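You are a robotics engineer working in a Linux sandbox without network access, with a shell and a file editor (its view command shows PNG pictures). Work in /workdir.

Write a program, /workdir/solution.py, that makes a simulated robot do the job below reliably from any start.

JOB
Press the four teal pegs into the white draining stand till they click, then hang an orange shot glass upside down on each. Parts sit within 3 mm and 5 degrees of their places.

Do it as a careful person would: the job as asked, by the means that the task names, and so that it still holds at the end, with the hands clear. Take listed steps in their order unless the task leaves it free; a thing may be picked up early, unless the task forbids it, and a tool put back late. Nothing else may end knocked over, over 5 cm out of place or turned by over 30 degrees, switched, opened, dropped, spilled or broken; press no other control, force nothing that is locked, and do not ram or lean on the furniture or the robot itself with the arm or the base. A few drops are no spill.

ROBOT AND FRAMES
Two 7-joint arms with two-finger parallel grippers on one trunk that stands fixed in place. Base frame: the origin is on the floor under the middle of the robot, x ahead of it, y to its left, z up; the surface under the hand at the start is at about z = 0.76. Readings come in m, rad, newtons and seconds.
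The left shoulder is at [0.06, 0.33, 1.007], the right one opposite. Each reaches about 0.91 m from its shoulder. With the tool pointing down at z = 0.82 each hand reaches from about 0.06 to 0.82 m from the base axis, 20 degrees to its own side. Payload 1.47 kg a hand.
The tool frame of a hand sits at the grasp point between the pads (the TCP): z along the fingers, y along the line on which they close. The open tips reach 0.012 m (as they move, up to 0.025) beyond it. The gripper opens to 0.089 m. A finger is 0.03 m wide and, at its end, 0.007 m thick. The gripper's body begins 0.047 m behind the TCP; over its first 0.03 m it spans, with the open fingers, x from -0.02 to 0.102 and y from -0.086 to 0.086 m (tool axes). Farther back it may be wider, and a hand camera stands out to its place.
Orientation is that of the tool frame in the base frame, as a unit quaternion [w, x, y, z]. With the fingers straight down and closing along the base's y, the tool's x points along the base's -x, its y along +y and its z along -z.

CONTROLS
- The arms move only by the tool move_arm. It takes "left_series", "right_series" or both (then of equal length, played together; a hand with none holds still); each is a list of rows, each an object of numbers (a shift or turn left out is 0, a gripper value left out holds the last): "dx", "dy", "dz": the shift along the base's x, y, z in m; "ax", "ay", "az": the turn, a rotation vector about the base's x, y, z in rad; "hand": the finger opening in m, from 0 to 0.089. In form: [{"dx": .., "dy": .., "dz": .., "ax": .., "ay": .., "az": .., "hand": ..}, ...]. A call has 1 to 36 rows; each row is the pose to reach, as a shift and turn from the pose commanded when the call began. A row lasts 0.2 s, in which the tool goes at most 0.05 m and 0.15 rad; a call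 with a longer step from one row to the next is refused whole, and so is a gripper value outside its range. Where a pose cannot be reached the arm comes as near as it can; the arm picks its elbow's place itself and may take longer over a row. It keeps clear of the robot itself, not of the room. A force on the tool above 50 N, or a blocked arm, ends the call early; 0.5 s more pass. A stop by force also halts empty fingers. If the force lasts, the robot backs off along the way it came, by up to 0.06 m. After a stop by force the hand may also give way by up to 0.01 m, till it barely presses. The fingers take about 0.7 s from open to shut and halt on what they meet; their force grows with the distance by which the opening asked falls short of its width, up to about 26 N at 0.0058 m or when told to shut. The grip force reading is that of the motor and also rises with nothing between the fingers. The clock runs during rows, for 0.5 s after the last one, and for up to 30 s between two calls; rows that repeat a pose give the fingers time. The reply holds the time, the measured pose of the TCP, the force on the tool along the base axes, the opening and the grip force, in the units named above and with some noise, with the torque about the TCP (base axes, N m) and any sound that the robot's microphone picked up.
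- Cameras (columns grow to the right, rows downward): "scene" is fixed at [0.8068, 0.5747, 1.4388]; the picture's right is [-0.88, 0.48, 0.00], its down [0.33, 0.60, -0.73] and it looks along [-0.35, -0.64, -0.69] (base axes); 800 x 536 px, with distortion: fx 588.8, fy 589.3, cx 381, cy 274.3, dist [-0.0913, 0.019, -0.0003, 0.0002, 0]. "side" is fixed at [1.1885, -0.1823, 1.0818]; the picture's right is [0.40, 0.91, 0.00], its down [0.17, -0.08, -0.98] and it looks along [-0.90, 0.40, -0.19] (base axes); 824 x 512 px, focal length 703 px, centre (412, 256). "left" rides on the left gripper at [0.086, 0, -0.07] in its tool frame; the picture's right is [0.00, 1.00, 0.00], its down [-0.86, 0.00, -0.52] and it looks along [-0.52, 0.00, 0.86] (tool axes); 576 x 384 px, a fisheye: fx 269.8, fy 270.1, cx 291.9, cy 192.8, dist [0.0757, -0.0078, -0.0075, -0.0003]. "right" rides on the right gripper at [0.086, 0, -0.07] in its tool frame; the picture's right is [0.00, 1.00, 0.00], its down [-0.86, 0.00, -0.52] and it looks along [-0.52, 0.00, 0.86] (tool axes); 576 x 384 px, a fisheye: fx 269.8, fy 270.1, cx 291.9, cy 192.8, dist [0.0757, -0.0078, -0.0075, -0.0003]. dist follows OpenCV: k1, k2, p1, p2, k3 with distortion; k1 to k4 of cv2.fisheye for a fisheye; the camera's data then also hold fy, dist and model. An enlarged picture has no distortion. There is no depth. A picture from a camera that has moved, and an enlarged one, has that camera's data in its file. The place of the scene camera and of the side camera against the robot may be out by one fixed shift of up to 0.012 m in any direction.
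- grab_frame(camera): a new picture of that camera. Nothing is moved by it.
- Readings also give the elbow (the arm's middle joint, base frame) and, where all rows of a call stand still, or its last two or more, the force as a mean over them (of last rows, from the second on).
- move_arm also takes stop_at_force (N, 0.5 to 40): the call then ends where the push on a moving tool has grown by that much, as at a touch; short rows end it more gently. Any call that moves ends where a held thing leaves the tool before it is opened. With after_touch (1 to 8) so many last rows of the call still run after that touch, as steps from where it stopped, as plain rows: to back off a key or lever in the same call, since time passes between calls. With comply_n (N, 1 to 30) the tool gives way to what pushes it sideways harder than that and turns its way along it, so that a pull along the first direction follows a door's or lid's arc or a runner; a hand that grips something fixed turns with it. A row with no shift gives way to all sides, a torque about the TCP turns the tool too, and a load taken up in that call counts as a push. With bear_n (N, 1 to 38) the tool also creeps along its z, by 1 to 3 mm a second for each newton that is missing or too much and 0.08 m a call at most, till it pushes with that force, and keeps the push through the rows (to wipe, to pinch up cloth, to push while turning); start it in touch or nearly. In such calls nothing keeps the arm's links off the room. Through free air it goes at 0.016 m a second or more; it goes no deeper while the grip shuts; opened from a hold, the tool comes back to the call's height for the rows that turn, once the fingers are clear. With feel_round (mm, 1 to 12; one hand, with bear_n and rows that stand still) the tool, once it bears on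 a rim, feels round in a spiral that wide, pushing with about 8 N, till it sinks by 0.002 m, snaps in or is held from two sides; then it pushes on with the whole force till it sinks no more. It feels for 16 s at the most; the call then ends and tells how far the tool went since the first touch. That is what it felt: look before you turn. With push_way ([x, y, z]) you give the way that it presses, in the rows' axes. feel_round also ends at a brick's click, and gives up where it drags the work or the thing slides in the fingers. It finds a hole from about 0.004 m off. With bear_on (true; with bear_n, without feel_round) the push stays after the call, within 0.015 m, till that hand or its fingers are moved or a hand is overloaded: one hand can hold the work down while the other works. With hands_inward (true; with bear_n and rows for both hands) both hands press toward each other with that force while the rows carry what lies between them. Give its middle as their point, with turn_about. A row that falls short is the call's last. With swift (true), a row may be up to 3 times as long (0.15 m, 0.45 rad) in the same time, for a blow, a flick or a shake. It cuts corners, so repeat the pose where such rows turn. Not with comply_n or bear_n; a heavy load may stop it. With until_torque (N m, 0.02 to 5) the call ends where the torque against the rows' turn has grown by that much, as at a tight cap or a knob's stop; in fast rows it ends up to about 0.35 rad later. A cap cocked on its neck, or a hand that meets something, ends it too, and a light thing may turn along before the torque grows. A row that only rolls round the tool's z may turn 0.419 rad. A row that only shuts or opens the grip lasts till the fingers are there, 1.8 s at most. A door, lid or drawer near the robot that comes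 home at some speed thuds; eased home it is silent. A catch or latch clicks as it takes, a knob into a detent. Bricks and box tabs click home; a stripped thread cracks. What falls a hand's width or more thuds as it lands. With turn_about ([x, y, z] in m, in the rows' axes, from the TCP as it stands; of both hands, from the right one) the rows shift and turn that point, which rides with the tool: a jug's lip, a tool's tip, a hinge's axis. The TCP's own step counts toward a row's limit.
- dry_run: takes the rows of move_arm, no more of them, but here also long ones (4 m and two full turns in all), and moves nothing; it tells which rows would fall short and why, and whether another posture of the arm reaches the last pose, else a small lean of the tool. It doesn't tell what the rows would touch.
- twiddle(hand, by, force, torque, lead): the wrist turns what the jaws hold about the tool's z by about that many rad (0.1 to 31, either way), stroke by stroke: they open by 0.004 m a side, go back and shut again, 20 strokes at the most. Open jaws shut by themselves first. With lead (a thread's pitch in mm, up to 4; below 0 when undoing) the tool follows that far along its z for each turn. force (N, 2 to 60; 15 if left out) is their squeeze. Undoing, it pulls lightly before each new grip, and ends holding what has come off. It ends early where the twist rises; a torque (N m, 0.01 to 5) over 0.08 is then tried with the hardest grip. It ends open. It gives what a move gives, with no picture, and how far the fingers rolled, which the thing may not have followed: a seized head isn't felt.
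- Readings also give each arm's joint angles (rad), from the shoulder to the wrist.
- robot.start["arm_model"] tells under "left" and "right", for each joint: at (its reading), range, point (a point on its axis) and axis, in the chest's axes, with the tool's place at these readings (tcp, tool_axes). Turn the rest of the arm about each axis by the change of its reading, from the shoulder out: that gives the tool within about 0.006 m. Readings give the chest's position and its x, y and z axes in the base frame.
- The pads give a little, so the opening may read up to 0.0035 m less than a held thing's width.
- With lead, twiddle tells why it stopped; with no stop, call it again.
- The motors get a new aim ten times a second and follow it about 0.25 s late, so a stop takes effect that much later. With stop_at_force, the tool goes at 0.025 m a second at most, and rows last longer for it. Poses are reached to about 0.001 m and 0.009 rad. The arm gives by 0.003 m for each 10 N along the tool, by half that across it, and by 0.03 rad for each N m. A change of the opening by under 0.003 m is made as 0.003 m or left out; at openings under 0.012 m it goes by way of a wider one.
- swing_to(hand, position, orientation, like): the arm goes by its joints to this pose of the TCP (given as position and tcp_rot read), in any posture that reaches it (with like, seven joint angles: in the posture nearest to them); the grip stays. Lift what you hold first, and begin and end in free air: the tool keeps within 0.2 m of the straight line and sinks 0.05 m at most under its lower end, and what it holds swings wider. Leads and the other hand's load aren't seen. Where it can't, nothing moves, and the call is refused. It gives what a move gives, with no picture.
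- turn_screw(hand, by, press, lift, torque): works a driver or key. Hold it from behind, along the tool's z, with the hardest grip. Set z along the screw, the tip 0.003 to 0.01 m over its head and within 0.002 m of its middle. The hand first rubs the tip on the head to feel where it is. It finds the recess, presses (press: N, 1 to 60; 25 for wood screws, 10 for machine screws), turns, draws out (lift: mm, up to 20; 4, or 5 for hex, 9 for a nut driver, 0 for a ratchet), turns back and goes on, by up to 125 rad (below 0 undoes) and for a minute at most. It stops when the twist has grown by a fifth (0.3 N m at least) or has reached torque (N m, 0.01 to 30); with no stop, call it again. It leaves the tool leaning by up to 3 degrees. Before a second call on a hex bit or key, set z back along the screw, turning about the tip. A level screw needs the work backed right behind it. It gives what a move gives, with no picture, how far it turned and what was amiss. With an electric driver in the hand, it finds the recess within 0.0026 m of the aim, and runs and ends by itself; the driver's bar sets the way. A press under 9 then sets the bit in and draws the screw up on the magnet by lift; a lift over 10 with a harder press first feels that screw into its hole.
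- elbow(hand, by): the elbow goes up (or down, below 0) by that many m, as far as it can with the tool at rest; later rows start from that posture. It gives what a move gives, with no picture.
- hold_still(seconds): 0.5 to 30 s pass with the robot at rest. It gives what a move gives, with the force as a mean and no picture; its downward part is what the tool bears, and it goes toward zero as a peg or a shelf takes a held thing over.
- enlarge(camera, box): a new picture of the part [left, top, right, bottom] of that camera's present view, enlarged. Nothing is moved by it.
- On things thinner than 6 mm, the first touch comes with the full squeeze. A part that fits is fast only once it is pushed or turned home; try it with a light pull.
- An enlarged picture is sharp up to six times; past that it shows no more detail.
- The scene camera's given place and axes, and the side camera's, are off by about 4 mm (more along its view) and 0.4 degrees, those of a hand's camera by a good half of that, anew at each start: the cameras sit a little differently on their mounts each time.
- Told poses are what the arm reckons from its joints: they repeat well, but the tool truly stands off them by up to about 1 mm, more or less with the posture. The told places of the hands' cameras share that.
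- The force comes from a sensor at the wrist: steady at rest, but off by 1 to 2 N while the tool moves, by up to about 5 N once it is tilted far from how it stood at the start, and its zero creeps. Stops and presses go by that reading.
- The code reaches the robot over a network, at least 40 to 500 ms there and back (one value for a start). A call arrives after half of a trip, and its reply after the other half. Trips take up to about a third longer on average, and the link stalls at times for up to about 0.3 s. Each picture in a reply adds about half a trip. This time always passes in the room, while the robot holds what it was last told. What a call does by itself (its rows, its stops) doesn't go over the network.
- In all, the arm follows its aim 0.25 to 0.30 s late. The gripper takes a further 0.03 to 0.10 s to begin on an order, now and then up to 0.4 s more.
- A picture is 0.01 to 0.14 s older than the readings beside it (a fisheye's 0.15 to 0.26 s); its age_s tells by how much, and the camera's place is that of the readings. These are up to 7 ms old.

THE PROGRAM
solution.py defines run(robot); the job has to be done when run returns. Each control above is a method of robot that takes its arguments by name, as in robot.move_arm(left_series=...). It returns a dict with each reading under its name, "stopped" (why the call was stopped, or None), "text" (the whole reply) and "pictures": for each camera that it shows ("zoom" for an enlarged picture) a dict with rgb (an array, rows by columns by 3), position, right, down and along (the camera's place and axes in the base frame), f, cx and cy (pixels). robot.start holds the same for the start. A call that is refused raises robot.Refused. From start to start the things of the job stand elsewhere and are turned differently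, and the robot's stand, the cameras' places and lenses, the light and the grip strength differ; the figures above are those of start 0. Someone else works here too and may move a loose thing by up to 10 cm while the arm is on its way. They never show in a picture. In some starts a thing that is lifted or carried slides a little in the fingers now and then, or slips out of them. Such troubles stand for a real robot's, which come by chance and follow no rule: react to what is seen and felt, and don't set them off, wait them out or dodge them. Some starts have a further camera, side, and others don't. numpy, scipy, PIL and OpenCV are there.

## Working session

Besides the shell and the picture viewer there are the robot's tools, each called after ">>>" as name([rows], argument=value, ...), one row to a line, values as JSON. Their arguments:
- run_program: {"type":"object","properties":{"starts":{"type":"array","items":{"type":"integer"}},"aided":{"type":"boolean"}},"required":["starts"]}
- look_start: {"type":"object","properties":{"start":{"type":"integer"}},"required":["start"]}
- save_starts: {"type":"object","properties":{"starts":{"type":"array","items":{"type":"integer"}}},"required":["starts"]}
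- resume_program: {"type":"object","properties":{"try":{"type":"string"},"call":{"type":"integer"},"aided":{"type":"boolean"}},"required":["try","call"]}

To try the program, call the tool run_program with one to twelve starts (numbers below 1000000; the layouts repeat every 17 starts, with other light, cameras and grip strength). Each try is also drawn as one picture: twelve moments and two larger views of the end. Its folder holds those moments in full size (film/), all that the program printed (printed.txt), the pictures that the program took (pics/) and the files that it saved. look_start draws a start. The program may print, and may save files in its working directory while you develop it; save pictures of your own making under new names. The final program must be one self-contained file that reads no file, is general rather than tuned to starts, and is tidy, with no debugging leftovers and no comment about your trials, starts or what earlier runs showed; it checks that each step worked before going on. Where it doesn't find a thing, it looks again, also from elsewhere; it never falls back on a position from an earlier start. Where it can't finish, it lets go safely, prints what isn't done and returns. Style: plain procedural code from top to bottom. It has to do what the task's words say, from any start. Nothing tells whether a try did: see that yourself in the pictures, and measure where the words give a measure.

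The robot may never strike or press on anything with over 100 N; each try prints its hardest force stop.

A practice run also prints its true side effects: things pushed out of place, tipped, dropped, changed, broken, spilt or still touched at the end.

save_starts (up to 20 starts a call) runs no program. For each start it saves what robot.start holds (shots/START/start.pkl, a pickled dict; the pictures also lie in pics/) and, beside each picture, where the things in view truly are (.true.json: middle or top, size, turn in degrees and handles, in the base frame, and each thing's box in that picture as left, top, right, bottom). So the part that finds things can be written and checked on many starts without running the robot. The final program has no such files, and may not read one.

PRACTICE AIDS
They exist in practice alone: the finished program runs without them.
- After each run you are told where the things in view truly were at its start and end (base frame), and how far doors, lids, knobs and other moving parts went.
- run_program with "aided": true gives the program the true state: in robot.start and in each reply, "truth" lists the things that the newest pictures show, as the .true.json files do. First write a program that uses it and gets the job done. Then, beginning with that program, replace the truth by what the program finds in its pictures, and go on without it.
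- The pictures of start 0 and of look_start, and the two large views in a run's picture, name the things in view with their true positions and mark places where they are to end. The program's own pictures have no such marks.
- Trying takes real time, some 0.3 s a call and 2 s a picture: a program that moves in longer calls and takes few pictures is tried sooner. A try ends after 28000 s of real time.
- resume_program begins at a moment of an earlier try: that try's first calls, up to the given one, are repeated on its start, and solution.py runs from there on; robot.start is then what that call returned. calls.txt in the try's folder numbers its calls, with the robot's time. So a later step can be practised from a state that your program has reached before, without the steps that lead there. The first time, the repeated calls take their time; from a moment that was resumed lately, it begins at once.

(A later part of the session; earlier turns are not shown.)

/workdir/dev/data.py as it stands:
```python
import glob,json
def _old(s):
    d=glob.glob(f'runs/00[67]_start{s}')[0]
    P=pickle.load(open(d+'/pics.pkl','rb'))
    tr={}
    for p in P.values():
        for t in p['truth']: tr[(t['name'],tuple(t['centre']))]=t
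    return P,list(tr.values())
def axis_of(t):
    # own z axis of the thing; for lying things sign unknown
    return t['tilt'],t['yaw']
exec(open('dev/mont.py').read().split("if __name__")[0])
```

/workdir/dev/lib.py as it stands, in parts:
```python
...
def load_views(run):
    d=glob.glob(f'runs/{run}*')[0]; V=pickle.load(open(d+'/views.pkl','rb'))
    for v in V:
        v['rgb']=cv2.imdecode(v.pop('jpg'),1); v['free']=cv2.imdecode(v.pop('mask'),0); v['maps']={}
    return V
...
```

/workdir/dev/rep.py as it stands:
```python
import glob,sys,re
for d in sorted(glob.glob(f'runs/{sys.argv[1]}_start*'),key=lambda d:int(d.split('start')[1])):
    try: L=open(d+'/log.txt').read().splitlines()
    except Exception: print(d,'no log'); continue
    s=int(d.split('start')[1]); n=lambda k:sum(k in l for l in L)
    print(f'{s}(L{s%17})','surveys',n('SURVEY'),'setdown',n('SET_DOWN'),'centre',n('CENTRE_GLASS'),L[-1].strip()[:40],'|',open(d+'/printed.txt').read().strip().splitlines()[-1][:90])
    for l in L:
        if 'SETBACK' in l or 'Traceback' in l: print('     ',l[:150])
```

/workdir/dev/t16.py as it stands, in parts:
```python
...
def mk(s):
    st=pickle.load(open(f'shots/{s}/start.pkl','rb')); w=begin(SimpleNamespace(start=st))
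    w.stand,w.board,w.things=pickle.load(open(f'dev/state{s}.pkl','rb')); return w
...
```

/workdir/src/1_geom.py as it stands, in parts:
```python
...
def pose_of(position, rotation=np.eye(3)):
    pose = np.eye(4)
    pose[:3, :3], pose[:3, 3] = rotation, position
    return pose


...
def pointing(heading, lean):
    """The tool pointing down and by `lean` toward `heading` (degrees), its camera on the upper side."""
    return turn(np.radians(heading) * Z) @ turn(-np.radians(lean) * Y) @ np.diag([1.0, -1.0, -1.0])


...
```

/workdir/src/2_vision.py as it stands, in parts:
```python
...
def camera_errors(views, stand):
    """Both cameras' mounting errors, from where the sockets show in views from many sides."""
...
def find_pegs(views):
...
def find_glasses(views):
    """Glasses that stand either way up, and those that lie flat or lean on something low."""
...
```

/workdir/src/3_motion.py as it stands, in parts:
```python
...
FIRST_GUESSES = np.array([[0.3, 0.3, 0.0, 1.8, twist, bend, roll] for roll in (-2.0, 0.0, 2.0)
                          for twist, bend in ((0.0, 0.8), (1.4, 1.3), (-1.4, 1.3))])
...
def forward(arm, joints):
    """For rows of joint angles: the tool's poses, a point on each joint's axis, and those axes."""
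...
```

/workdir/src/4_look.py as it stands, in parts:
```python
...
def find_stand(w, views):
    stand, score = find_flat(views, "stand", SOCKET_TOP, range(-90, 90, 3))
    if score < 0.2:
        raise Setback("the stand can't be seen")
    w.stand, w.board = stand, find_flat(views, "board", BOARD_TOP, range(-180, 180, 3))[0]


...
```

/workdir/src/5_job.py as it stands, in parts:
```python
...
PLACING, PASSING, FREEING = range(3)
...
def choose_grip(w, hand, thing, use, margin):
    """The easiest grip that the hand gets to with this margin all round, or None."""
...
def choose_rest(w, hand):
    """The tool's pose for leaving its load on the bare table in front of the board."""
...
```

>>> run_program(starts=[20,31,32,33,22,30,18,21,23,26], aided=true)

```text
start 20: the program ran to its end; ended at 977 s after 536 calls; force stops 0; side effects: none; picture: runs/012_start20/film.png
truly, at the start (base frame, m): orange shot glass middle [0.545, 0.044, 0.801], turned -90.0 degrees; orange shot glass middle [0.545, -0.032, 0.801], turned -90.0 degrees; orange shot glass middle [0.545, -0.108, 0.801], turned -90.0 degrees; orange shot glass middle [0.545, -0.184, 0.801], turned -90.0 degrees; teal peg middle [0.664, 0.135, 0.772], turned 10.0 degrees; teal peg middle [0.65, -0.057, 0.781], turned 96.0 degrees; teal peg middle [0.619, -0.108, 0.811], turned -90.0 degrees; teal peg middle [0.619, -0.184, 0.811], turned -90.0 degrees; kitchen scale tare button middle [0.544, 0.295, 0.779], slid to -0.0 (shut 0.0, open 0.002); kitchen scale middle [0.63, 0.35, 0.769], turned -90.0 degrees; grey work board middle [0.64, -0.07, 0.771], turned -90.0 degrees; white draining stand middle [0.715, -0.07, 0.779], turned -90.0 degrees
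truly, at the end (base frame, m): orange shot glass middle [0.715, 0.044, 0.835], turned 60.0 degrees; orange shot glass middle [0.715, -0.183, 0.835], turned 100.0 degrees; orange shot glass middle [0.716, -0.108, 0.835], turned 110.0 degrees; orange shot glass middle [0.715, -0.033, 0.835], turned 0.0 degrees; teal peg middle [0.716, -0.184, 0.819], turned 102.0 degrees; teal peg middle [0.716, -0.108, 0.819], turned 111.0 degrees; teal peg middle [0.716, -0.032, 0.819], turned -80.0 degrees; teal peg middle [0.716, 0.044, 0.819], turned -70.0 degrees; kitchen scale tare button middle [0.544, 0.295, 0.779], slid to -0.0 (shut 0.0, open 0.002); kitchen scale middle [0.63, 0.35, 0.769], turned -90.0 degrees; round tray middle [0.66, -0.53, 0.772], turned -90.0 degrees; microfibre cloth middle [0.63, 0.571, 0.766], its own corners [[0.524, 0.629, 0.763], [0.525, 0.624, 0.769], [0.726, 0.637, 0.769], [0.725, 0.641, 0.763]], 52% lying open; grey work board middle [0.64, -0.07, 0.771], turned -90.0 degrees
truly, parts that move: kitchen scale tare button slides from 0 (shut) to 2 (open) mm: -0 at the start, -0 to -0 on the way, -0 at the end; spare carton front wall turns from 0 (shut) to 90 (open) degrees: -0 at the start, -0 to -0 on the way, -0 at the end; spare carton top flap turns from 0 (shut) to 100 (open) degrees: -0 at the start, -0 to -0 on the way, -0 at the end; spare carton lid turns from 0 (shut) to 100 (open) degrees: -0 at the start, -0 to -0 on the way, -0 at the end; ink pad lid turns from 0 (shut) to 180 (open) degrees: 180 at the start, 180 to 180 on the way, 180 at the end
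All four pegs are home and bear their glasses.

start 31: the program did not end by itself; ended at 465 s after 352 calls; force stops 0; side effects: drain peg1 is still touched; picture: runs/012_start31/film.png
truly, at the start (base frame, m): orange shot glass middle [0.54, 0.15, 0.781], turned -169.0 degrees; orange shot glass middle [0.595, -0.032, 0.801], turned -90.0 degrees; orange shot glass middle [0.595, -0.108, 0.801], turned -90.0 degrees; orange shot glass middle [0.595, -0.184, 0.801], turned -90.0 degrees; teal peg middle [0.694, 0.124, 0.772], turned 148.0 degrees; teal peg middle [0.682, 0.076, 0.781], turned 85.0 degrees; teal peg middle [0.669, -0.108, 0.811], turned -90.0 degrees; teal peg middle [0.669, -0.184, 0.811], turned -90.0 degrees; grey work board middle [0.69, -0.07, 0.771], turned -90.0 degrees; kitchen scale tare button middle [0.594, 0.295, 0.779], slid to -0.0 (shut 0.0, open 0.002)
truly, at the end (base frame, m): orange shot glass middle [0.54, 0.15, 0.781], turned -169.0 degrees; orange shot glass middle [0.595, -0.032, 0.801], turned -90.0 degrees; orange shot glass middle [0.595, -0.108, 0.801], turned -90.0 degrees; orange shot glass middle [0.595, -0.184, 0.801], turned -90.0 degrees; teal peg middle [0.766, -0.184, 0.819], turned 103.0 degrees; teal peg middle [0.678, -0.063, 0.957], turned 122.0 degrees; teal peg middle [0.765, 0.044, 0.819], turned -70.0 degrees; teal peg middle [0.765, -0.108, 0.819], turned -90.0 degrees; grey work board middle [0.69, -0.07, 0.771], turned -90.0 degrees; white draining stand middle [0.765, -0.07, 0.779], turned -90.0 degrees; kitchen scale tare button middle [0.594, 0.295, 0.779], slid to -0.0 (shut 0.0, open 0.002); measuring jug middle [0.91, -0.2, 0.832], turned -100.0 degrees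; kitchen scale middle [0.68, 0.35, 0.769], turned -90.0 degrees
truly, parts that move: kitchen scale tare button slides from 0 (shut) to 2 (open) mm: -0 at the start, -0 to -0 on the way, -0 at the end; spare carton front wall turns from 0 (shut) to 90 (open) degrees: -0 at the start, -0 to -0 on the way, -0 at the end; spare carton top flap turns from 0 (shut) to 100 (open) degrees: -0 at the start, -0 to -0 on the way, -0 at the end; spare carton lid turns from 0 (shut) to 100 (open) degrees: -0 at the start, -0 to -0 on the way, -0 at the end; ink pad lid turns from 0 (shut) to 180 (open) degrees: 180 at the start, 180 to 180 on the way, 180 at the end
Setback: there is no room to put the peg down.
Setback: there is no room to put the peg down.

start 32: the program did not end by itself; ended at 716 s after 455 calls; force stops 0; side effects: drain glass3 is still touched; picture: runs/012_start32/film.png
truly, at the start (base frame, m): orange shot glass middle [0.595, 0.044, 0.801], turned -90.0 degrees; orange shot glass middle [0.581, -0.041, 0.801], turned 158.0 degrees; orange shot glass middle [0.595, -0.108, 0.801], turned -90.0 degrees; orange shot glass middle [0.595, -0.184, 0.801], turned -90.0 degrees; teal peg middle [0.695, 0.075, 0.778], turned 41.0 degrees; teal peg middle [0.686, 0.131, 0.772], turned 41.0 degrees; teal peg middle [0.669, -0.108, 0.811], turned -90.0 degrees; teal peg middle [0.669, -0.184, 0.811], turned -90.0 degrees; kitchen scale tare button middle [0.594, 0.295, 0.779], slid to -0.0 (shut 0.0, open 0.002)
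truly, at the end (base frame, m): orange shot glass middle [0.595, 0.044, 0.801], turned -90.0 degrees; orange shot glass middle [0.581, -0.041, 0.801], turned 158.0 degrees; orange shot glass middle [0.595, -0.108, 0.801], turned -90.0 degrees; orange shot glass middle [0.651, -0.082, 0.948], turned -168.0 degrees; teal peg middle [0.766, -0.032, 0.819], turned -61.0 degrees; teal peg middle [0.766, 0.044, 0.819], turned -96.0 degrees; teal peg middle [0.766, -0.108, 0.819], turned -91.0 degrees; teal peg middle [0.765, -0.184, 0.819], turned -87.0 degrees; grey work board middle [0.69, -0.07, 0.771], turned -90.0 degrees; white draining stand middle [0.766, -0.07, 0.779], turned -90.0 degrees; kitchen scale tare button middle [0.594, 0.295, 0.779], slid to -0.0 (shut 0.0, open 0.002); measuring jug middle [0.91, -0.2, 0.832], turned -100.0 degrees; kitchen scale middle [0.68, 0.35, 0.769], turned -90.0 degrees
truly, parts that move: kitchen scale tare button slides from 0 (shut) to 2 (open) mm: -0 at the start, -0 to -0 on the way, -0 at the end; spare carton front wall turns from 0 (shut) to 90 (open) degrees: -0 at the start, -0 to -0 on the way, -0 at the end; spare carton top flap turns from 0 (shut) to 100 (open) degrees: -0 at the start, -0 to -0 on the way, -0 at the end; spare carton lid turns from 0 (shut) to 100 (open) degrees: -0 at the start, -0 to -0 on the way, -0 at the end; ink pad lid turns from 0 (shut) to 180 (open) degrees: 180 at the start, 180 to 180 on the way, 180 at the end
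Setback: the left arm can't reach a place.
Setback: the left arm can't reach a place.

start 33: the program ran to its end; ended at 1031 s after 625 calls; force stops 0; side effects: none; picture: runs/012_start33/film.png
truly, at the start (base frame, m): orange shot glass middle [0.535, 0.112, 0.801], turned 93.0 degrees; orange shot glass middle [0.585, 0.035, 0.801], turned -179.0 degrees; orange shot glass middle [0.545, -0.058, 0.801], turned -90.0 degrees; orange shot glass middle [0.545, -0.134, 0.801], turned -90.0 degrees; teal peg middle [0.655, 0.047, 0.781], turned -1.0 degrees; teal peg middle [0.624, 0.192, 0.772], turned 127.0 degrees; teal peg middle [0.619, -0.058, 0.811], turned -90.0 degrees; teal peg middle [0.619, -0.134, 0.811], turned -90.0 degrees; kitchen scale tare button middle [0.544, 0.345, 0.779], slid to -0.0 (shut 0.0, open 0.002); kitchen scale middle [0.63, 0.4, 0.769], turned -90.0 degrees; grey work board middle [0.64, -0.02, 0.771], turned -90.0 degrees
truly, at the end (base frame, m): orange shot glass middle [0.716, 0.094, 0.835], turned -108.0 degrees; orange shot glass middle [0.716, -0.134, 0.835], turned 139.0 degrees; orange shot glass middle [0.716, -0.058, 0.835], turned 110.0 degrees; orange shot glass middle [0.715, 0.018, 0.835], turned -90.0 degrees; teal peg middle [0.716, -0.058, 0.819], turned 157.0 degrees; teal peg middle [0.715, -0.134, 0.819], turned -175.0 degrees; teal peg middle [0.716, 0.018, 0.819], turned -68.0 degrees; teal peg middle [0.716, 0.094, 0.819], turned -59.0 degrees; kitchen scale tare button middle [0.544, 0.345, 0.779], slid to -0.0 (shut 0.0, open 0.002); kitchen scale middle [0.63, 0.4, 0.769], turned -90.0 degrees; round tray middle [0.66, -0.48, 0.772], turned -90.0 degrees
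truly, parts that move: kitchen scale tare button slides from 0 (shut) to 2 (open) mm: -0 at the start, -0 to -0 on the way, -0 at the end; spare carton top flap turns from 0 (shut) to 100 (open) degrees: -0 at the start, -0 to -0 on the way, -0 at the end; spare carton front wall turns from 0 (shut) to 90 (open) degrees: -0 at the start, -0 to -0 on the way, -0 at the end; spare carton lid turns from 0 (shut) to 100 (open) degrees: -0 at the start, -0 to -0 on the way, -0 at the end; ink pad lid turns from 0 (shut) to 180 (open) degrees: 180 at the start, 180 to 180 on the way, 180 at the end
Setback: a peg isn't where it was.
All four pegs are home and bear their glasses.

start 22: the program did not end by itself; ended at 555 s after 392 calls; force stops 0; side effects: drain glass0 is still touched; picture: runs/012_start22/film.png
truly, at the start (base frame, m): orange shot glass middle [0.507, 0.171, 0.801], turned 153.0 degrees; orange shot glass middle [0.524, 0.085, 0.801], turned -169.0 degrees; orange shot glass middle [0.545, -0.008, 0.801], turned -90.0 degrees; orange shot glass middle [0.545, -0.084, 0.801], turned -90.0 degrees; teal peg middle [0.617, 0.175, 0.781], turned 170.0 degrees; teal peg middle [0.619, 0.068, 0.811], turned -90.0 degrees; teal peg middle [0.619, -0.008, 0.811], turned -90.0 degrees; teal peg middle [0.619, -0.084, 0.811], turned -90.0 degrees; kitchen scale tare button middle [0.544, 0.395, 0.779], slid to -0.0 (shut 0.0, open 0.002); kitchen scale middle [0.63, 0.45, 0.769], turned -90.0 degrees; grey work board middle [0.64, 0.03, 0.771], turned -90.0 degrees
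truly, at the end (base frame, m): orange shot glass middle [0.396, 0.33, 0.991], turned 160.0 degrees; orange shot glass middle [0.524, 0.085, 0.801], turned -169.0 degrees; orange shot glass middle [0.545, -0.008, 0.801], turned -90.0 degrees; orange shot glass middle [0.545, -0.084, 0.801], turned -90.0 degrees; teal peg middle [0.715, -0.008, 0.819], turned -178.0 degrees; teal peg middle [0.715, -0.084, 0.819], turned -110.0 degrees; teal peg middle [0.715, 0.068, 0.819], turned -80.0 degrees; teal peg middle [0.715, 0.144, 0.819], turned -59.0 degrees; grey work board middle [0.64, 0.03, 0.771], turned -90.0 degrees; white draining stand middle [0.715, 0.03, 0.779], turned -90.0 degrees; kitchen scale tare button middle [0.544, 0.395, 0.779], slid to -0.0 (shut 0.0, open 0.002); measuring jug middle [0.86, -0.1, 0.832], turned -100.0 degrees; kitchen scale middle [0.63, 0.45, 0.769], turned -90.0 degrees
truly, parts that move: kitchen scale tare button slides from 0 (shut) to 2 (open) mm: -0 at the start, -0 to -0 on the way, -0 at the end; spare carton front wall turns from 0 (shut) to 90 (open) degrees: -0 at the start, -0 to -0 on the way, -0 at the end; spare carton top flap turns from 0 (shut) to 100 (open) degrees: -0 at the start, -0 to -0 on the way, -0 at the end; table carton lid turns from 0 (shut) to 100 (open) degrees: 11.6 at the start, 11.6 to 11.6 on the way, 11.6 at the end; ink pad lid turns from 0 (shut) to 180 (open) degrees: 180 at the start, 180 to 180 on the way, 180 at the end
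Setback: the right arm can't reach a place.
Setback: the right arm can't reach a place.

start 30: the program ran to its end; ended at 932 s after 518 calls; force stops 0; side effects: none; picture: runs/012_start30/film.png
truly, at the start (base frame, m): orange shot glass middle [0.585, 0.141, 0.801], turned 50.0 degrees; orange shot glass middle [0.447, 0.118, 0.781], turned -95.0 degrees; orange shot glass middle [0.545, 0.042, 0.801], turned -90.0 degrees; orange shot glass middle [0.545, -0.034, 0.801], turned -90.0 degrees; teal peg middle [0.611, 0.284, 0.772], turned -57.0 degrees; teal peg middle [0.661, 0.271, 0.772], turned -149.0 degrees; teal peg middle [0.619, 0.042, 0.811], turned -90.0 degrees; teal peg middle [0.619, -0.034, 0.811], turned -90.0 degrees; kitchen scale tare button middle [0.544, 0.445, 0.779], slid to -0.0 (shut 0.0, open 0.002); kitchen scale middle [0.63, 0.5, 0.769], turned -90.0 degrees; grey work board middle [0.64, 0.08, 0.771], turned -90.0 degrees
truly, at the end (base frame, m): orange shot glass middle [0.715, 0.193, 0.835], turned -60.0 degrees; orange shot glass middle [0.716, -0.034, 0.835], turned -136.0 degrees; orange shot glass middle [0.715, 0.118, 0.835], turned 70.0 degrees; orange shot glass middle [0.714, 0.042, 0.835], turned 120.0 degrees; teal peg middle [0.715, -0.034, 0.819], turned 135.0 degrees; teal peg middle [0.715, 0.042, 0.819], turned 140.0 degrees; teal peg middle [0.715, 0.118, 0.819], turned -80.0 degrees; teal peg middle [0.715, 0.194, 0.819], turned -50.0 degrees; kitchen scale tare button middle [0.544, 0.445, 0.779], slid to -0.0 (shut 0.0, open 0.002); round tray middle [0.66, -0.38, 0.772], turned -90.0 degrees; kitchen scale middle [0.63, 0.5, 0.769], turned -90.0 degrees; grey work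 board middle [0.64, 0.08, 0.771], turned -90.0 degrees
truly, parts that move: kitchen scale tare button slides from 0 (shut) to 2 (open) mm: -0 at the start, -0 to -0 on the way, -0 at the end; spare carton front wall turns from 0 (shut) to 90 (open) degrees: -0 at the start, -0 to -0 on the way, -0 at the end; spare carton top flap turns from 0 (shut) to 100 (open) degrees: -0 at the start, -0 to -0 on the way, -0 at the end; ink pad lid turns from 0 (shut) to 180 (open) degrees: 180 at the start, 180 to 180 on the way, 180 at the end
All four pegs are home and bear their glasses.

start 18: the program ran to its end; ended at 806 s after 491 calls; force stops 0; side effects: none; picture: runs/012_start18/film.png
truly, at the start (base frame, m): orange shot glass middle [0.613, 0.155, 0.781], turned 179.0 degrees; orange shot glass middle [0.561, -0.027, 0.801], turned -105.0 degrees; orange shot glass middle [0.595, -0.108, 0.801], turned -90.0 degrees; orange shot glass middle [0.595, -0.184, 0.801], turned -90.0 degrees; teal peg middle [0.669, 0.044, 0.811], turned -90.0 degrees; teal peg middle [0.669, -0.032, 0.811], turned -90.0 degrees; teal peg middle [0.669, -0.108, 0.811], turned -90.0 degrees; teal peg middle [0.669, -0.184, 0.811], turned -90.0 degrees; kitchen scale tare button middle [0.594, 0.295, 0.779], slid to -0.0 (shut 0.0, open 0.002); kitchen scale middle [0.68, 0.35, 0.769], turned -90.0 degrees; spare carton front wall middle [0.849, 0.326, 0.795], turned to -0.0 degrees (shut 0.0, open 90.0); grey work board middle [0.69, -0.07, 0.771], turned -90.0 degrees; spare carton top flap middle [0.875, 0.327, 0.828], turned to -0.0 degrees (shut 0.0, open 100.0)
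truly, at the end (base frame, m): orange shot glass middle [0.765, -0.184, 0.835], turned 142.0 degrees; orange shot glass middle [0.766, -0.107, 0.835], turned 124.0 degrees; orange shot glass middle [0.766, -0.032, 0.835], turned 30.0 degrees; orange shot glass middle [0.767, 0.044, 0.835], turned 70.0 degrees; teal peg middle [0.766, 0.044, 0.819], turned -79.0 degrees; teal peg middle [0.766, -0.108, 0.819], turned -100.0 degrees; teal peg middle [0.766, -0.032, 0.819], turned -69.0 degrees; teal peg middle [0.766, -0.184, 0.819], turned -90.0 degrees; kitchen scale tare button middle [0.594, 0.295, 0.779], slid to -0.0 (shut 0.0, open 0.002); kitchen scale middle [0.68, 0.35, 0.769], turned -90.0 degrees
truly, parts that move: kitchen scale tare button slides from 0 (shut) to 2 (open) mm: -0 at the start, -0 to -0 on the way, -0 at the end; spare carton front wall turns from 0 (shut) to 90 (open) degrees: -0 at the start, -0 to -0 on the way, -0 at the end; spare carton top flap turns from 0 (shut) to 100 (open) degrees: -0 at the start, -0 to -0 on the way, -0 at the end; spare carton lid turns from 0 (shut) to 100 (open) degrees: -0 at the start, -0 to -0 on the way, -0 at the end; ink pad lid turns from 0 (shut) to 180 (open) degrees: 180 at the start, 180 to 180 on the way, 180 at the end
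All four pegs are home and bear their glasses.

start 21: the program ran to its end; ended at 834 s after 505 calls; force stops 0; side effects: none; picture: runs/012_start21/film.png
truly, at the start (base frame, m): orange shot glass middle [0.53, 0.125, 0.801], turned -2.0 degrees; orange shot glass middle [0.545, 0.018, 0.801], turned -90.0 degrees; orange shot glass middle [0.545, -0.058, 0.801], turned -90.0 degrees; orange shot glass middle [0.545, -0.134, 0.801], turned -90.0 degrees; teal peg middle [0.619, 0.094, 0.811], turned -90.0 degrees; teal peg middle [0.635, 0.176, 0.772], turned 105.0 degrees; teal peg middle [0.619, -0.058, 0.811], turned -90.0 degrees; teal peg middle [0.619, -0.134, 0.811], turned -90.0 degrees; kitchen scale tare button middle [0.544, 0.345, 0.779], slid to -0.0 (shut 0.0, open 0.002); kitchen scale middle [0.63, 0.4, 0.769], turned -90.0 degrees; grey work board middle [0.64, -0.02, 0.771], turned -90.0 degrees
truly, at the end (base frame, m): orange shot glass middle [0.715, -0.133, 0.835], turned 172.0 degrees; orange shot glass middle [0.715, 0.094, 0.835], turned 70.0 degrees; orange shot glass middle [0.716, 0.017, 0.835], turned -120.0 degrees; orange shot glass middle [0.716, -0.058, 0.835], turned 100.0 degrees; teal peg middle [0.716, -0.058, 0.819], turned -108.0 degrees; teal peg middle [0.716, -0.134, 0.819], turned 148.0 degrees; teal peg middle [0.716, 0.018, 0.819], turned -70.0 degrees; teal peg middle [0.716, 0.094, 0.819], turned -70.0 degrees; kitchen scale tare button middle [0.544, 0.345, 0.779], slid to -0.0 (shut 0.0, open 0.002); kitchen scale middle [0.63, 0.4, 0.769], turned -90.0 degrees; round tray middle [0.66, -0.48, 0.772], turned -90.0 degrees
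truly, parts that move: kitchen scale tare button slides from 0 (shut) to 2 (open) mm: -0 at the start, -0 to -0 on the way, -0 at the end; spare carton top flap turns from 0 (shut) to 100 (open) degrees: -0 at the start, -0 to -0 on the way, -0 at the end; spare carton front wall turns from 0 (shut) to 90 (open) degrees: -0 at the start, -0 to -0 on the way, -0 at the end; spare carton lid turns from 0 (shut) to 100 (open) degrees: -0 at the start, -0 to -0 on the way, -0 at the end; ink pad lid turns from 0 (shut) to 180 (open) degrees: 180 at the start, 180 to 180 on the way, 180 at the end
All four pegs are home and bear their glasses.

start 23: the program ran to its end; ended at 765 s after 489 calls; force stops 0; side effects: none; picture: runs/012_start23/film.png
truly, at the start (base frame, m): orange shot glass middle [0.581, 0.061, 0.801], turned 159.0 degrees; orange shot glass middle [0.595, -0.032, 0.801], turned -90.0 degrees; orange shot glass middle [0.595, -0.108, 0.801], turned -90.0 degrees; orange shot glass middle [0.595, -0.184, 0.801], turned -90.0 degrees; teal peg middle [0.669, 0.044, 0.811], turned -90.0 degrees; teal peg middle [0.669, -0.032, 0.811], turned -90.0 degrees; teal peg middle [0.669, -0.108, 0.811], turned -90.0 degrees; teal peg middle [0.669, -0.184, 0.811], turned -90.0 degrees; kitchen scale tare button middle [0.594, 0.295, 0.779], slid to -0.0 (shut 0.0, open 0.002); kitchen scale middle [0.68, 0.35, 0.769], turned -90.0 degrees
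truly, at the end (base frame, m): orange shot glass middle [0.765, 0.044, 0.835], turned -178.0 degrees; orange shot glass middle [0.765, -0.107, 0.835], turned 110.0 degrees; orange shot glass middle [0.766, -0.184, 0.835], turned 100.0 degrees; orange shot glass middle [0.766, -0.032, 0.835], turned 51.0 degrees; teal peg middle [0.765, 0.044, 0.819], turned -81.0 degrees; teal peg middle [0.765, -0.032, 0.819], turned -90.0 degrees; teal peg middle [0.765, -0.108, 0.819], turned -90.0 degrees; teal peg middle [0.765, -0.184, 0.819], turned -90.0 degrees; kitchen scale tare button middle [0.594, 0.295, 0.779], slid to -0.0 (shut 0.0, open 0.002); kitchen scale middle [0.68, 0.35, 0.769], turned -90.0 degrees
truly, parts that move: kitchen scale tare button slides from 0 (shut) to 2 (open) mm: -0 at the start, -0 to -0 on the way, -0 at the end; spare carton front wall turns from 0 (shut) to 90 (open) degrees: -0 at the start, -0 to -0 on the way, -0 at the end; spare carton top flap turns from 0 (shut) to 100 (open) degrees: -0 at the start, -0 to -0 on the way, -0 at the end; spare carton lid turns from 0 (shut) to 100 (open) degrees: -0 at the start, -0 to -0 on the way, -0 at the end; ink pad lid turns from 0 (shut) to 180 (open) degrees: 180 at the start, 180 to 180 on the way, 180 at the end
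All four pegs are home and bear their glasses.

start 26: the program ran to its end; ended at 871 s after 511 calls; force stops 0; side effects: none; picture: runs/012_start26/film.png
truly, at the start (base frame, m): orange shot glass middle [0.528, 0.118, 0.801], turned -54.0 degrees; orange shot glass middle [0.545, 0.018, 0.801], turned -90.0 degrees; orange shot glass middle [0.545, -0.058, 0.801], turned -90.0 degrees; orange shot glass middle [0.545, -0.134, 0.801], turned -90.0 degrees; teal peg middle [0.637, 0.133, 0.777], turned 165.0 degrees; teal peg middle [0.619, 0.018, 0.811], turned -90.0 degrees; teal peg middle [0.619, -0.058, 0.811], turned -90.0 degrees; teal peg middle [0.619, -0.134, 0.811], turned -90.0 degrees; kitchen scale tare button middle [0.544, 0.345, 0.779], slid to -0.0 (shut 0.0, open 0.002); grey work board middle [0.64, -0.02, 0.771], turned -90.0 degrees; kitchen scale middle [0.63, 0.4, 0.769], turned -90.0 degrees; white draining stand middle [0.715, -0.02, 0.779], turned -90.0 degrees
truly, at the end (base frame, m): orange shot glass middle [0.715, -0.135, 0.835], turned -140.0 degrees; orange shot glass middle [0.716, 0.018, 0.835], turned 62.0 degrees; orange shot glass middle [0.715, 0.094, 0.835], turned -110.0 degrees; orange shot glass middle [0.715, -0.059, 0.835], turned 100.0 degrees; teal peg middle [0.715, -0.058, 0.819], turned 111.0 degrees; teal peg middle [0.715, -0.134, 0.819], turned -99.0 degrees; teal peg middle [0.715, 0.018, 0.819], turned -70.0 degrees; teal peg middle [0.715, 0.094, 0.819], turned -70.0 degrees; kitchen scale tare button middle [0.544, 0.345, 0.779], slid to -0.0 (shut 0.0, open 0.002); kitchen scale middle [0.63, 0.4, 0.769], turned -90.0 degrees; round tray middle [0.66, -0.48, 0.772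], turned -90.0 degrees
truly, parts that move: kitchen scale tare button slides from 0 (shut) to 2 (open) mm: -0 at the start, -0 to -0 on the way, -0 at the end; spare carton top flap turns from 0 (shut) to 100 (open) degrees: -0 at the start, -0 to -0 on the way, -0 at the end; spare carton front wall turns from 0 (shut) to 90 (open) degrees: -0 at the start, -0 to -0 on the way, -0 at the end; spare carton lid turns from 0 (shut) to 100 (open) degrees: -0 at the start, -0 to -0 on the way, -0 at the end; ink pad lid turns from 0 (shut) to 180 (open) degrees: 180 at the start, 180 to 180 on the way, 180 at the end
All four pegs are home and bear their glasses.
```

```bash
cd /workdir; python3 dev/rep.py 012; for s in 31 32 22; do echo "== $s"; ls runs/012_start$s | tr '\n' ' '; tail -4 runs/012_start$s/log.txt | cut -c1-220; tail -3 runs/012_start$s/printed.txt; tail -2 runs/012_start$s/calls.txt; done
```

```text
18(L1) surveys 2 setdown 0 centre 0 805.4 END real 1408 cpu 125 | All four pegs are home and bear their glasses.
20(L3) surveys 2 setdown 1 centre 0 976.5 END real 1591 cpu 156 | All four pegs are home and bear their glasses.
21(L4) surveys 2 setdown 0 centre 0 833.8 END real 1476 cpu 141 | All four pegs are home and bear their glasses.
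22(L5) surveys 3 setdown 0 centre 0 553.8    flat board [0.6395 0.0298] 0.85 | Setback: the right arm can't reach a place.
       388.9 SETBACK the right arm can't reach a place
       474.8 SETBACK the right arm can't reach a place
23(L6) surveys 2 setdown 0 centre 0 764.7 END real 1383 cpu 134 | All four pegs are home and bear their glasses.
26(L9) surveys 2 setdown 1 centre 0 871.1 END real 1458 cpu 146 | All four pegs are home and bear their glasses.
30(L13) surveys 2 setdown 0 centre 0 931.9 END real 1550 cpu 153 | All four pegs are home and bear their glasses.
31(L14) surveys 3 setdown 2 centre 0 418.2    flat board [ 0.69 -0.07] 0.87 | Setback: there is no room to put the peg down.
       326.7 SETBACK there is no room to put the peg down
       389.1 SETBACK there is no room to put the peg down
32(L15) surveys 3 setdown 2 centre 0 714.0    flat board [ 0.6904 -0.0722] 0. | Setback: the left arm can't reach a place.
       532.5 SETBACK the left arm can't reach a place
       628.2 SETBACK the left arm can't reach a place
33(L16) surveys 3 setdown 2 centre 0 1030.4 END real 1612 cpu 183 | All four pegs are home and bear their glasses.
       113.5 SETBACK a peg isn't where it was
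== 31
calls.txt film film.png log.txt pics printed.txt solution.py  389.1 SETBACK there is no room to put the peg down
 389.1 SURVEY #292 []
 418.2    flat stand [ 0.7657 -0.07  ] 0.61
 418.2    flat board [ 0.69 -0.07] 0.87
Setback: there is no room to put the peg down.
Setback: there is no room to put the peg down.
351 465.1 s enlarge
352 465.3 s enlarge
== 32
calls.txt film film.png log.txt pics printed.txt solution.py  647.0    flat stand [ 0.7665 -0.0723] 0.55
 647.0    flat board [ 0.6904 -0.0721] 0.83
 714.0    flat stand [ 0.7662 -0.072 ] 0.56
 714.0    flat board [ 0.6904 -0.0722] 0.83
Setback: the left arm can't reach a place.
Setback: the left arm can't reach a place.
454 715.0 s enlarge
455 715.6 s enlarge
== 22
calls.txt film film.png log.txt pics printed.txt solution.py  505.4    flat stand [0.7148 0.0297] 0.46
 505.4    flat board [0.6394 0.0297] 0.89
 553.8    flat stand [0.7149 0.0296] 0.52
 553.8    flat board [0.6395 0.0298] 0.85
Setback: the right arm can't reach a place.
Setback: the right arm can't reach a place.
391 554.4 s enlarge
392 554.6 s enlarge
```

```bash
cd /workdir && free -m; cat /sys/fs/cgroup/memory.max /sys/fs/cgroup/memory.events /sys/fs/cgroup/memory.peak 2>/dev/null; dmesg 2>/dev/null | tail -5; ls -l --time-style=full-iso runs/012_start*/log.txt | awk '{print $7,$9}'; df -h /workdir | tail -1; du -sh runs; cat > dev/t19.py <<'E'
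exec(open('dev/lib.py').read())
import resource
def mem(t): print(t,resource.getrusage(resource.RUSAGE_SELF).ru_maxrss//1024,'MB')
mem('import'); V=load_views('012_start33')[:30]; mem('load'); print(V[0]['rgb'].shape)
w=SimpleNamespace(clicked=set(),held={}); find_stand(w,V); mem('stand'); camera_errors(V,w.stand); mem('cam'); find_pegs(V); mem('pegs'); find_glasses(V); mem('glasses')
E
python3 dev/t19.py
```

```text
               total        used        free      shared  buff/cache   available
Mem:            3984         302        3747          13         118        3682
Swap:              0           0           0
20:45:18.131943012 runs/012_start18/log.txt
20:48:33.291951244 runs/012_start20/log.txt
20:46:39.271946435 runs/012_start21/log.txt
20:37:23.367922988 runs/012_start22/log.txt
20:45:17.867943001 runs/012_start23/log.txt
20:46:07.315945087 runs/012_start26/log.txt
20:47:39.455948973 runs/012_start30/log.txt
20:31:58.563909288 runs/012_start31/log.txt
20:42:27.587935819 runs/012_start32/log.txt
20:48:53.851952111 runs/012_start33/log.txt
/dev/vda        252G  3.3G   78G   4% /
1.9G	runs
import 93 MB
load 312 MB
(576, 576, 3)
stand 312 MB
cam 312 MB
pegs 312 MB
glasses 312 MB
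```

```bash
cd /workdir && cat > dev/t19.py <<'E'
exec(open('dev/lib.py').read())
import tracemalloc
V=load_views('012_start33')[:30]
tracemalloc.start()
def mem(t): c,p=tracemalloc.get_traced_memory(); print(t,c>>20,p>>20,'MB'); tracemalloc.reset_peak()
w=SimpleNamespace(clicked=set(),held={}); find_stand(w,V); mem('stand'); camera_errors(V,w.stand); mem('cam'); find_pegs(V); mem('pegs'); find_glasses(V); mem('glasses')
E
python3 dev/t19.py; for s in 31 22 32; do echo == $s; grep -m1 -B7 SETBACK runs/012_start$s/log.txt | cut -c1-250; done; echo; grep -m1 -B5 -A1 SETBACK runs/012_start33/log.txt | cut -c1-200
```

```text
stand 38 61 MB
cam 50 72 MB
pegs 81 114 MB
glasses 84 105 MB
== 31
 298.5    #214 move_arm ['left'] ['heard: snap'] F [-1.3, 1.5, 25.9] [-0.1, 0.1, -0.1] w 0.0 0.0
 302.4 PICK #216 right peg [0.682 0.076 0.782] z [ 0.46 -0.01 -0.89] open 0.041 cost 1.73 rel 0.7 use 2 0.027
 314.9    again peg v[50] score 0.49 moved[ 0.1 -0.5  0. ] 0.1deg err[ 0.5 -0.1  0.8] tilt88/88
 316.6    again peg v[51] score 0.55 moved[ 0.  -0.3  0. ] 0.2deg err[ 0.6 -0.4  0.8] tilt88/88
 322.9    closed right 0.0267 F [-0.4, -0.6, 0.2] [-0.2, 0.4, 0.7]
 326.7    held peg v[52] score 0.63 moved[ 0.2  0.  -0.1] 0.9deg err[-0.3  0.1  0.3] tilt88/88
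 326.7 SET_DOWN #232 ['right']
 326.7 SETBACK there is no room to put the peg down
== 22
 360.6 PICK #252 left glass [0.507 0.171 0.8  ] z [-0.34 -0.   -0.94] open 0.066 cost 0.46 rel 0.0 use 1 0.045
 369.6    again glass v[55] score 0.71 moved[-0.3 -0.6  0. ] 0.0deg err[-0.5 -0.7 -1.2] tilt0/0
 371.4    again glass v[56] score 0.61 moved[-1.1 -0.1  0. ] 0.0deg err[-1.6 -0.8 -1.2] tilt0/0
 377.4    closed left 0.0452 F [-0.4, 0.4, 2.6] [-0.1, 0.0, 0.4]
 381.2    held glass v[57] score 0.62 moved[ 2.  -0.3  1.5] 0.6deg err[ 0.2 -0.6  0.6] tilt1/1
 381.2 HAND_OVER #267 ['left']
 388.9    held glass v[58] score 0.59 moved[ 0.2 -0.1 -0.5] 0.4deg err[-0.1  0.4 -0.2] tilt59/60
 388.9 SETBACK the right arm can't reach a place
== 32
 497.7 PICK #312 right glass [ 0.594 -0.185  0.801] z [ 0.   -0.34 -0.94] open 0.066 cost 0.68 rel 0.0 use 1 0.045
 509.9    again glass v[66] score 0.78 moved[0.9 1.8 0. ] 0.0deg err[0.  0.5 0.5] tilt0/0
 511.9    again glass v[67] score 0.60 moved[ 0.1 -0.7  0. ] 0.0deg err[ 0.1 -0.2  0.5] tilt0/0
 519.5    closed right 0.0455 F [0.3, 0.1, -0.3] [0.1, -0.2, 0.3]
 523.6    held glass v[68] score 0.56 moved[-0.1  0.2  0.5] 0.8deg err[-0.9  0.6  1.7] tilt1/0
 523.6 HAND_OVER #328 ['right']
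 532.5    held glass v[69] score 0.65 moved[-1.8 -0.2 -0.8] 2.3deg err[-1.4 -1.5  0.9] tilt59/59
 532.5 SETBACK the left arm can't reach a place

  77.6       glass [ 0.545 -0.059  0.8  ] [-0. -0. -1.] None err[-0.4 -0.8 -0.7] tilt0/0
  77.6       glass [0.535 0.112 0.8  ] [-0. -0. -1.] None err[ 0.2 -0.4 -1. ] tilt0/0
  77.6       glass [ 0.545 -0.135  0.8  ] [-0. -0. -1.] None err[-0.4 -1.  -1. ] tilt0/0
  77.6 PICK #62 left peg [0.624 0.192 0.772] z [ 0.03 -0.03 -1.  ] open 0.04 cost 0.97 rel 0.5 use 1 0.014
 111.5    again peg v[30] score 0.73 moved[-0.8 -0.2  0. ] 0.6deg err[-1.1 -0.2 -0.1] tilt88/88
 113.5 SETBACK a peg isn't where it was
 113.5    again peg v[31] score 0.09 moved[0.8 7.5 0. ] 5.2deg err[ 61.7 -55.7  -0.1] tilt88/88
```

```bash
cd /workdir && cat > dev/t20.py <<'E'
exec(open('dev/t16.py').read())
w=mk(14); t=[t for t in w.things if t['kind']=='peg' and abs(t['pose'][2,2])<0.9 and t['pose'][1,3]<0.085][0]
w.things=[x for x in w.things if x['kind']=='glass']+[t]
g=choose_grip(w,'right',t,FREEING,0.003); print(g['width'],g['opening'],(t['pose']@g['pose'])[:3,2])
w.things=w.things[:-1]; w.held['right']=dict(g,kind='peg',in_hand=np.linalg.inv(g['pose']))
_rd=room_distance; log=[]
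def room_distance(w,p): r=_rd(w,p); log.append(r); return r
try: print(choose_rest(w,'right'))
except Setback as e: print(e)
print(len(log),np.array(log[:10]))
E
python3 dev/t20.py; grep -A12 "SET_DOWN" runs/012_start26/log.txt | cut -c1-200 | head -14; grep -B8 "SET_DOWN" runs/012_start26/log.txt | grep PICK
```

```text
0.027 0.041 [ 0.4613 -0.0049 -0.8872]
there is no room to put the peg down
0 []
 304.2 SET_DOWN #198 ['left']
 312.4    #202 move_arm ['left'] ["stopped in row 16 (left hand): touch; the commanded pose now lies on the row's line, as far along as the tool got"] F [0.5, 0.6, -0.1] [0.2, 0.4, 0.3] w 0.082 0.0
 316.3    let go left peg origin [0.4091 0.0045 0.7714] tilt 87.5 F [0.5, 0.6, -0.1]
 320.3 PICK #204 left peg [0.429 0.04  0.773] z [ 0.02  0.04 -1.  ] open 0.04 cost 0.84 rel 0.0 use 1 0.014
 328.0    again peg v[48] score 0.72 moved[-3.2  0.7  0. ] 0.6deg err[-1.   0.3  1.1] tilt88/88
 330.0    again peg v[49] score 0.71 moved[-0.3 -0.5  0. ] 0.1deg err[-1.3 -0.1  1.1] tilt88/88
 335.9    closed left 0.0137 F [0.7, 0.2, 0.1] [0.3, 0.1, 0.1]
 340.1    held peg v[50] score 0.50 moved[-0.6  0.1 -1. ] 2.2deg err[-0.9 -0.6  1. ] tilt90/90
 340.1 HAND_OVER #217 ['left']
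 355.1    held peg v[51] score 0.52 moved[-1.   0.   0.3] 0.5deg err[-0.4  2.2 -1.3] tilt45/45
 361.8    held peg v[52, 53] score 0.61 moved[ 0.3 -1.5  0.8] 1.6deg err[-0.3  0.2 -0.4] tilt44/45
 374.6    closed right 0.0263 F [0.3, 2.0, -1.2] [0.0, -1.3, 0.1]
 374.6    let go left peg origin [0.449  0.0184 0.9125] tilt 43.7 F [0.3, 2.0, -1.2]
 282.2 PICK #183 left peg [0.636 0.133 0.778] z [ 0.03 -0.12 -0.99] open 0.089 cost 0.71 rel 0.0 use 2 0.081
```

```bash
cd /workdir && cat >> dev/t20.py <<'E'
_po=postures
def postures(arm,poses,g=FIRST_GUESSES):
    r=_po(arm,poses,g); print(len(poses),np.isfinite(r[1]).sum(),poses[0].round(3)); return r
try: print(choose_rest(w,'right'))
except Setback as e: print(e)
print(g['pose'].round(3), t['pose'].round(3))
E
python3 dev/t20.py
```

```text
0.027 0.041 [ 0.4613 -0.0049 -0.8872]
there is no room to put the peg down
0 []
180 0 [[-0.885 -0.    -0.465  0.531]
 [-0.     1.    -0.    -0.04 ]
 [ 0.465 -0.    -0.885  0.792]
 [ 0.     0.     0.     1.   ]]
there is no room to put the peg down
[[ 0.5   -0.    -0.866  0.018]
 [ 0.    -1.     0.    -0.   ]
 [-0.866 -0.    -0.5    0.092]
 [ 0.     0.     0.     1.   ]] [[ 0.044  0.011 -0.999  0.724]
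 [-0.     1.     0.011  0.076]
 [ 0.999  0.     0.044  0.78 ]
 [ 0.     0.     0.     1.   ]]
```

```bash
cd /workdir && cat > dev/t21.py <<'E'
exec(open('dev/t16.py').read())
w=mk(14); arm=w.arms['right']; print(arm['low'],arm['high'])
for x in (0.38,0.43,0.48,0.53):
  for y in (-0.04,-0.12,-0.2):
    P=np.array([pose_of([x,y,0.792],pointing(h,l)) for l in (0,28) for h in range(0,360,60)])
    print(x,y,postures(arm,P,FIRST_GUESSES[::3])[1].round(1),np.isfinite(postures(arm,P)[1]).sum())
print(forward(arm,postures(arm,P[:1])[0])[1][0].round(3))
E
python3 dev/t21.py
```

```text
[-2.9043 -1.8746 -2.9043  0.85   -2.9043 -1.5081 -2.9043] [2.9043 1.9095 2.9043 3.0091 2.9043 2.9567 2.9043]
0.38 -0.04 [0.8 0.7 1.  1.4 1.6 1.2 inf inf inf inf inf inf] 6
0.38 -0.12 [0.9 0.9 1.2 1.5 1.6 1.2 inf inf inf inf inf inf] 6
0.38 -0.2 [1.  1.1 1.3 1.7 1.6 1.2 inf inf inf inf inf inf] 6
0.43 -0.04 [0.7 0.6 0.9 1.3 1.5 1.  inf inf inf inf inf inf] 6
0.43 -0.12 [0.7 0.7 1.  1.5 1.5 1.1 inf inf inf inf inf inf] 6
0.43 -0.2 [0.8 0.9 1.2 1.6 1.5 1.1 inf inf inf inf inf inf] 6
0.48 -0.04 [0.5 0.4 0.8 1.3 1.4 0.9 inf inf inf inf inf inf] 6
0.48 -0.12 [0.6 0.6 1.  1.4 1.4 0.9 inf inf inf inf inf inf] 6
0.48 -0.2 [0.6 0.7 1.1 1.5 1.3 0.9 inf inf inf inf inf inf] 6
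0.53 -0.04 [0.4 0.4 0.8 1.3 1.4 0.9 inf inf inf inf inf inf] 6
0.53 -0.12 [0.4 0.4 0.9 1.4 1.3 0.8 inf inf inf inf inf inf] 6
0.53 -0.2 [0.4 0.6 1.  1.5 1.2 0.8 inf inf inf inf inf inf] 6
[[ 0.06  -0.33   1.007]
 [ 0.06  -0.33   1.007]
 [ 0.151 -0.301  1.284]
 [ 0.198 -0.287  1.267]
 [ 0.456 -0.219  1.039]
 [ 0.456 -0.219  1.039]
 [ 0.53  -0.2    0.942]]
```

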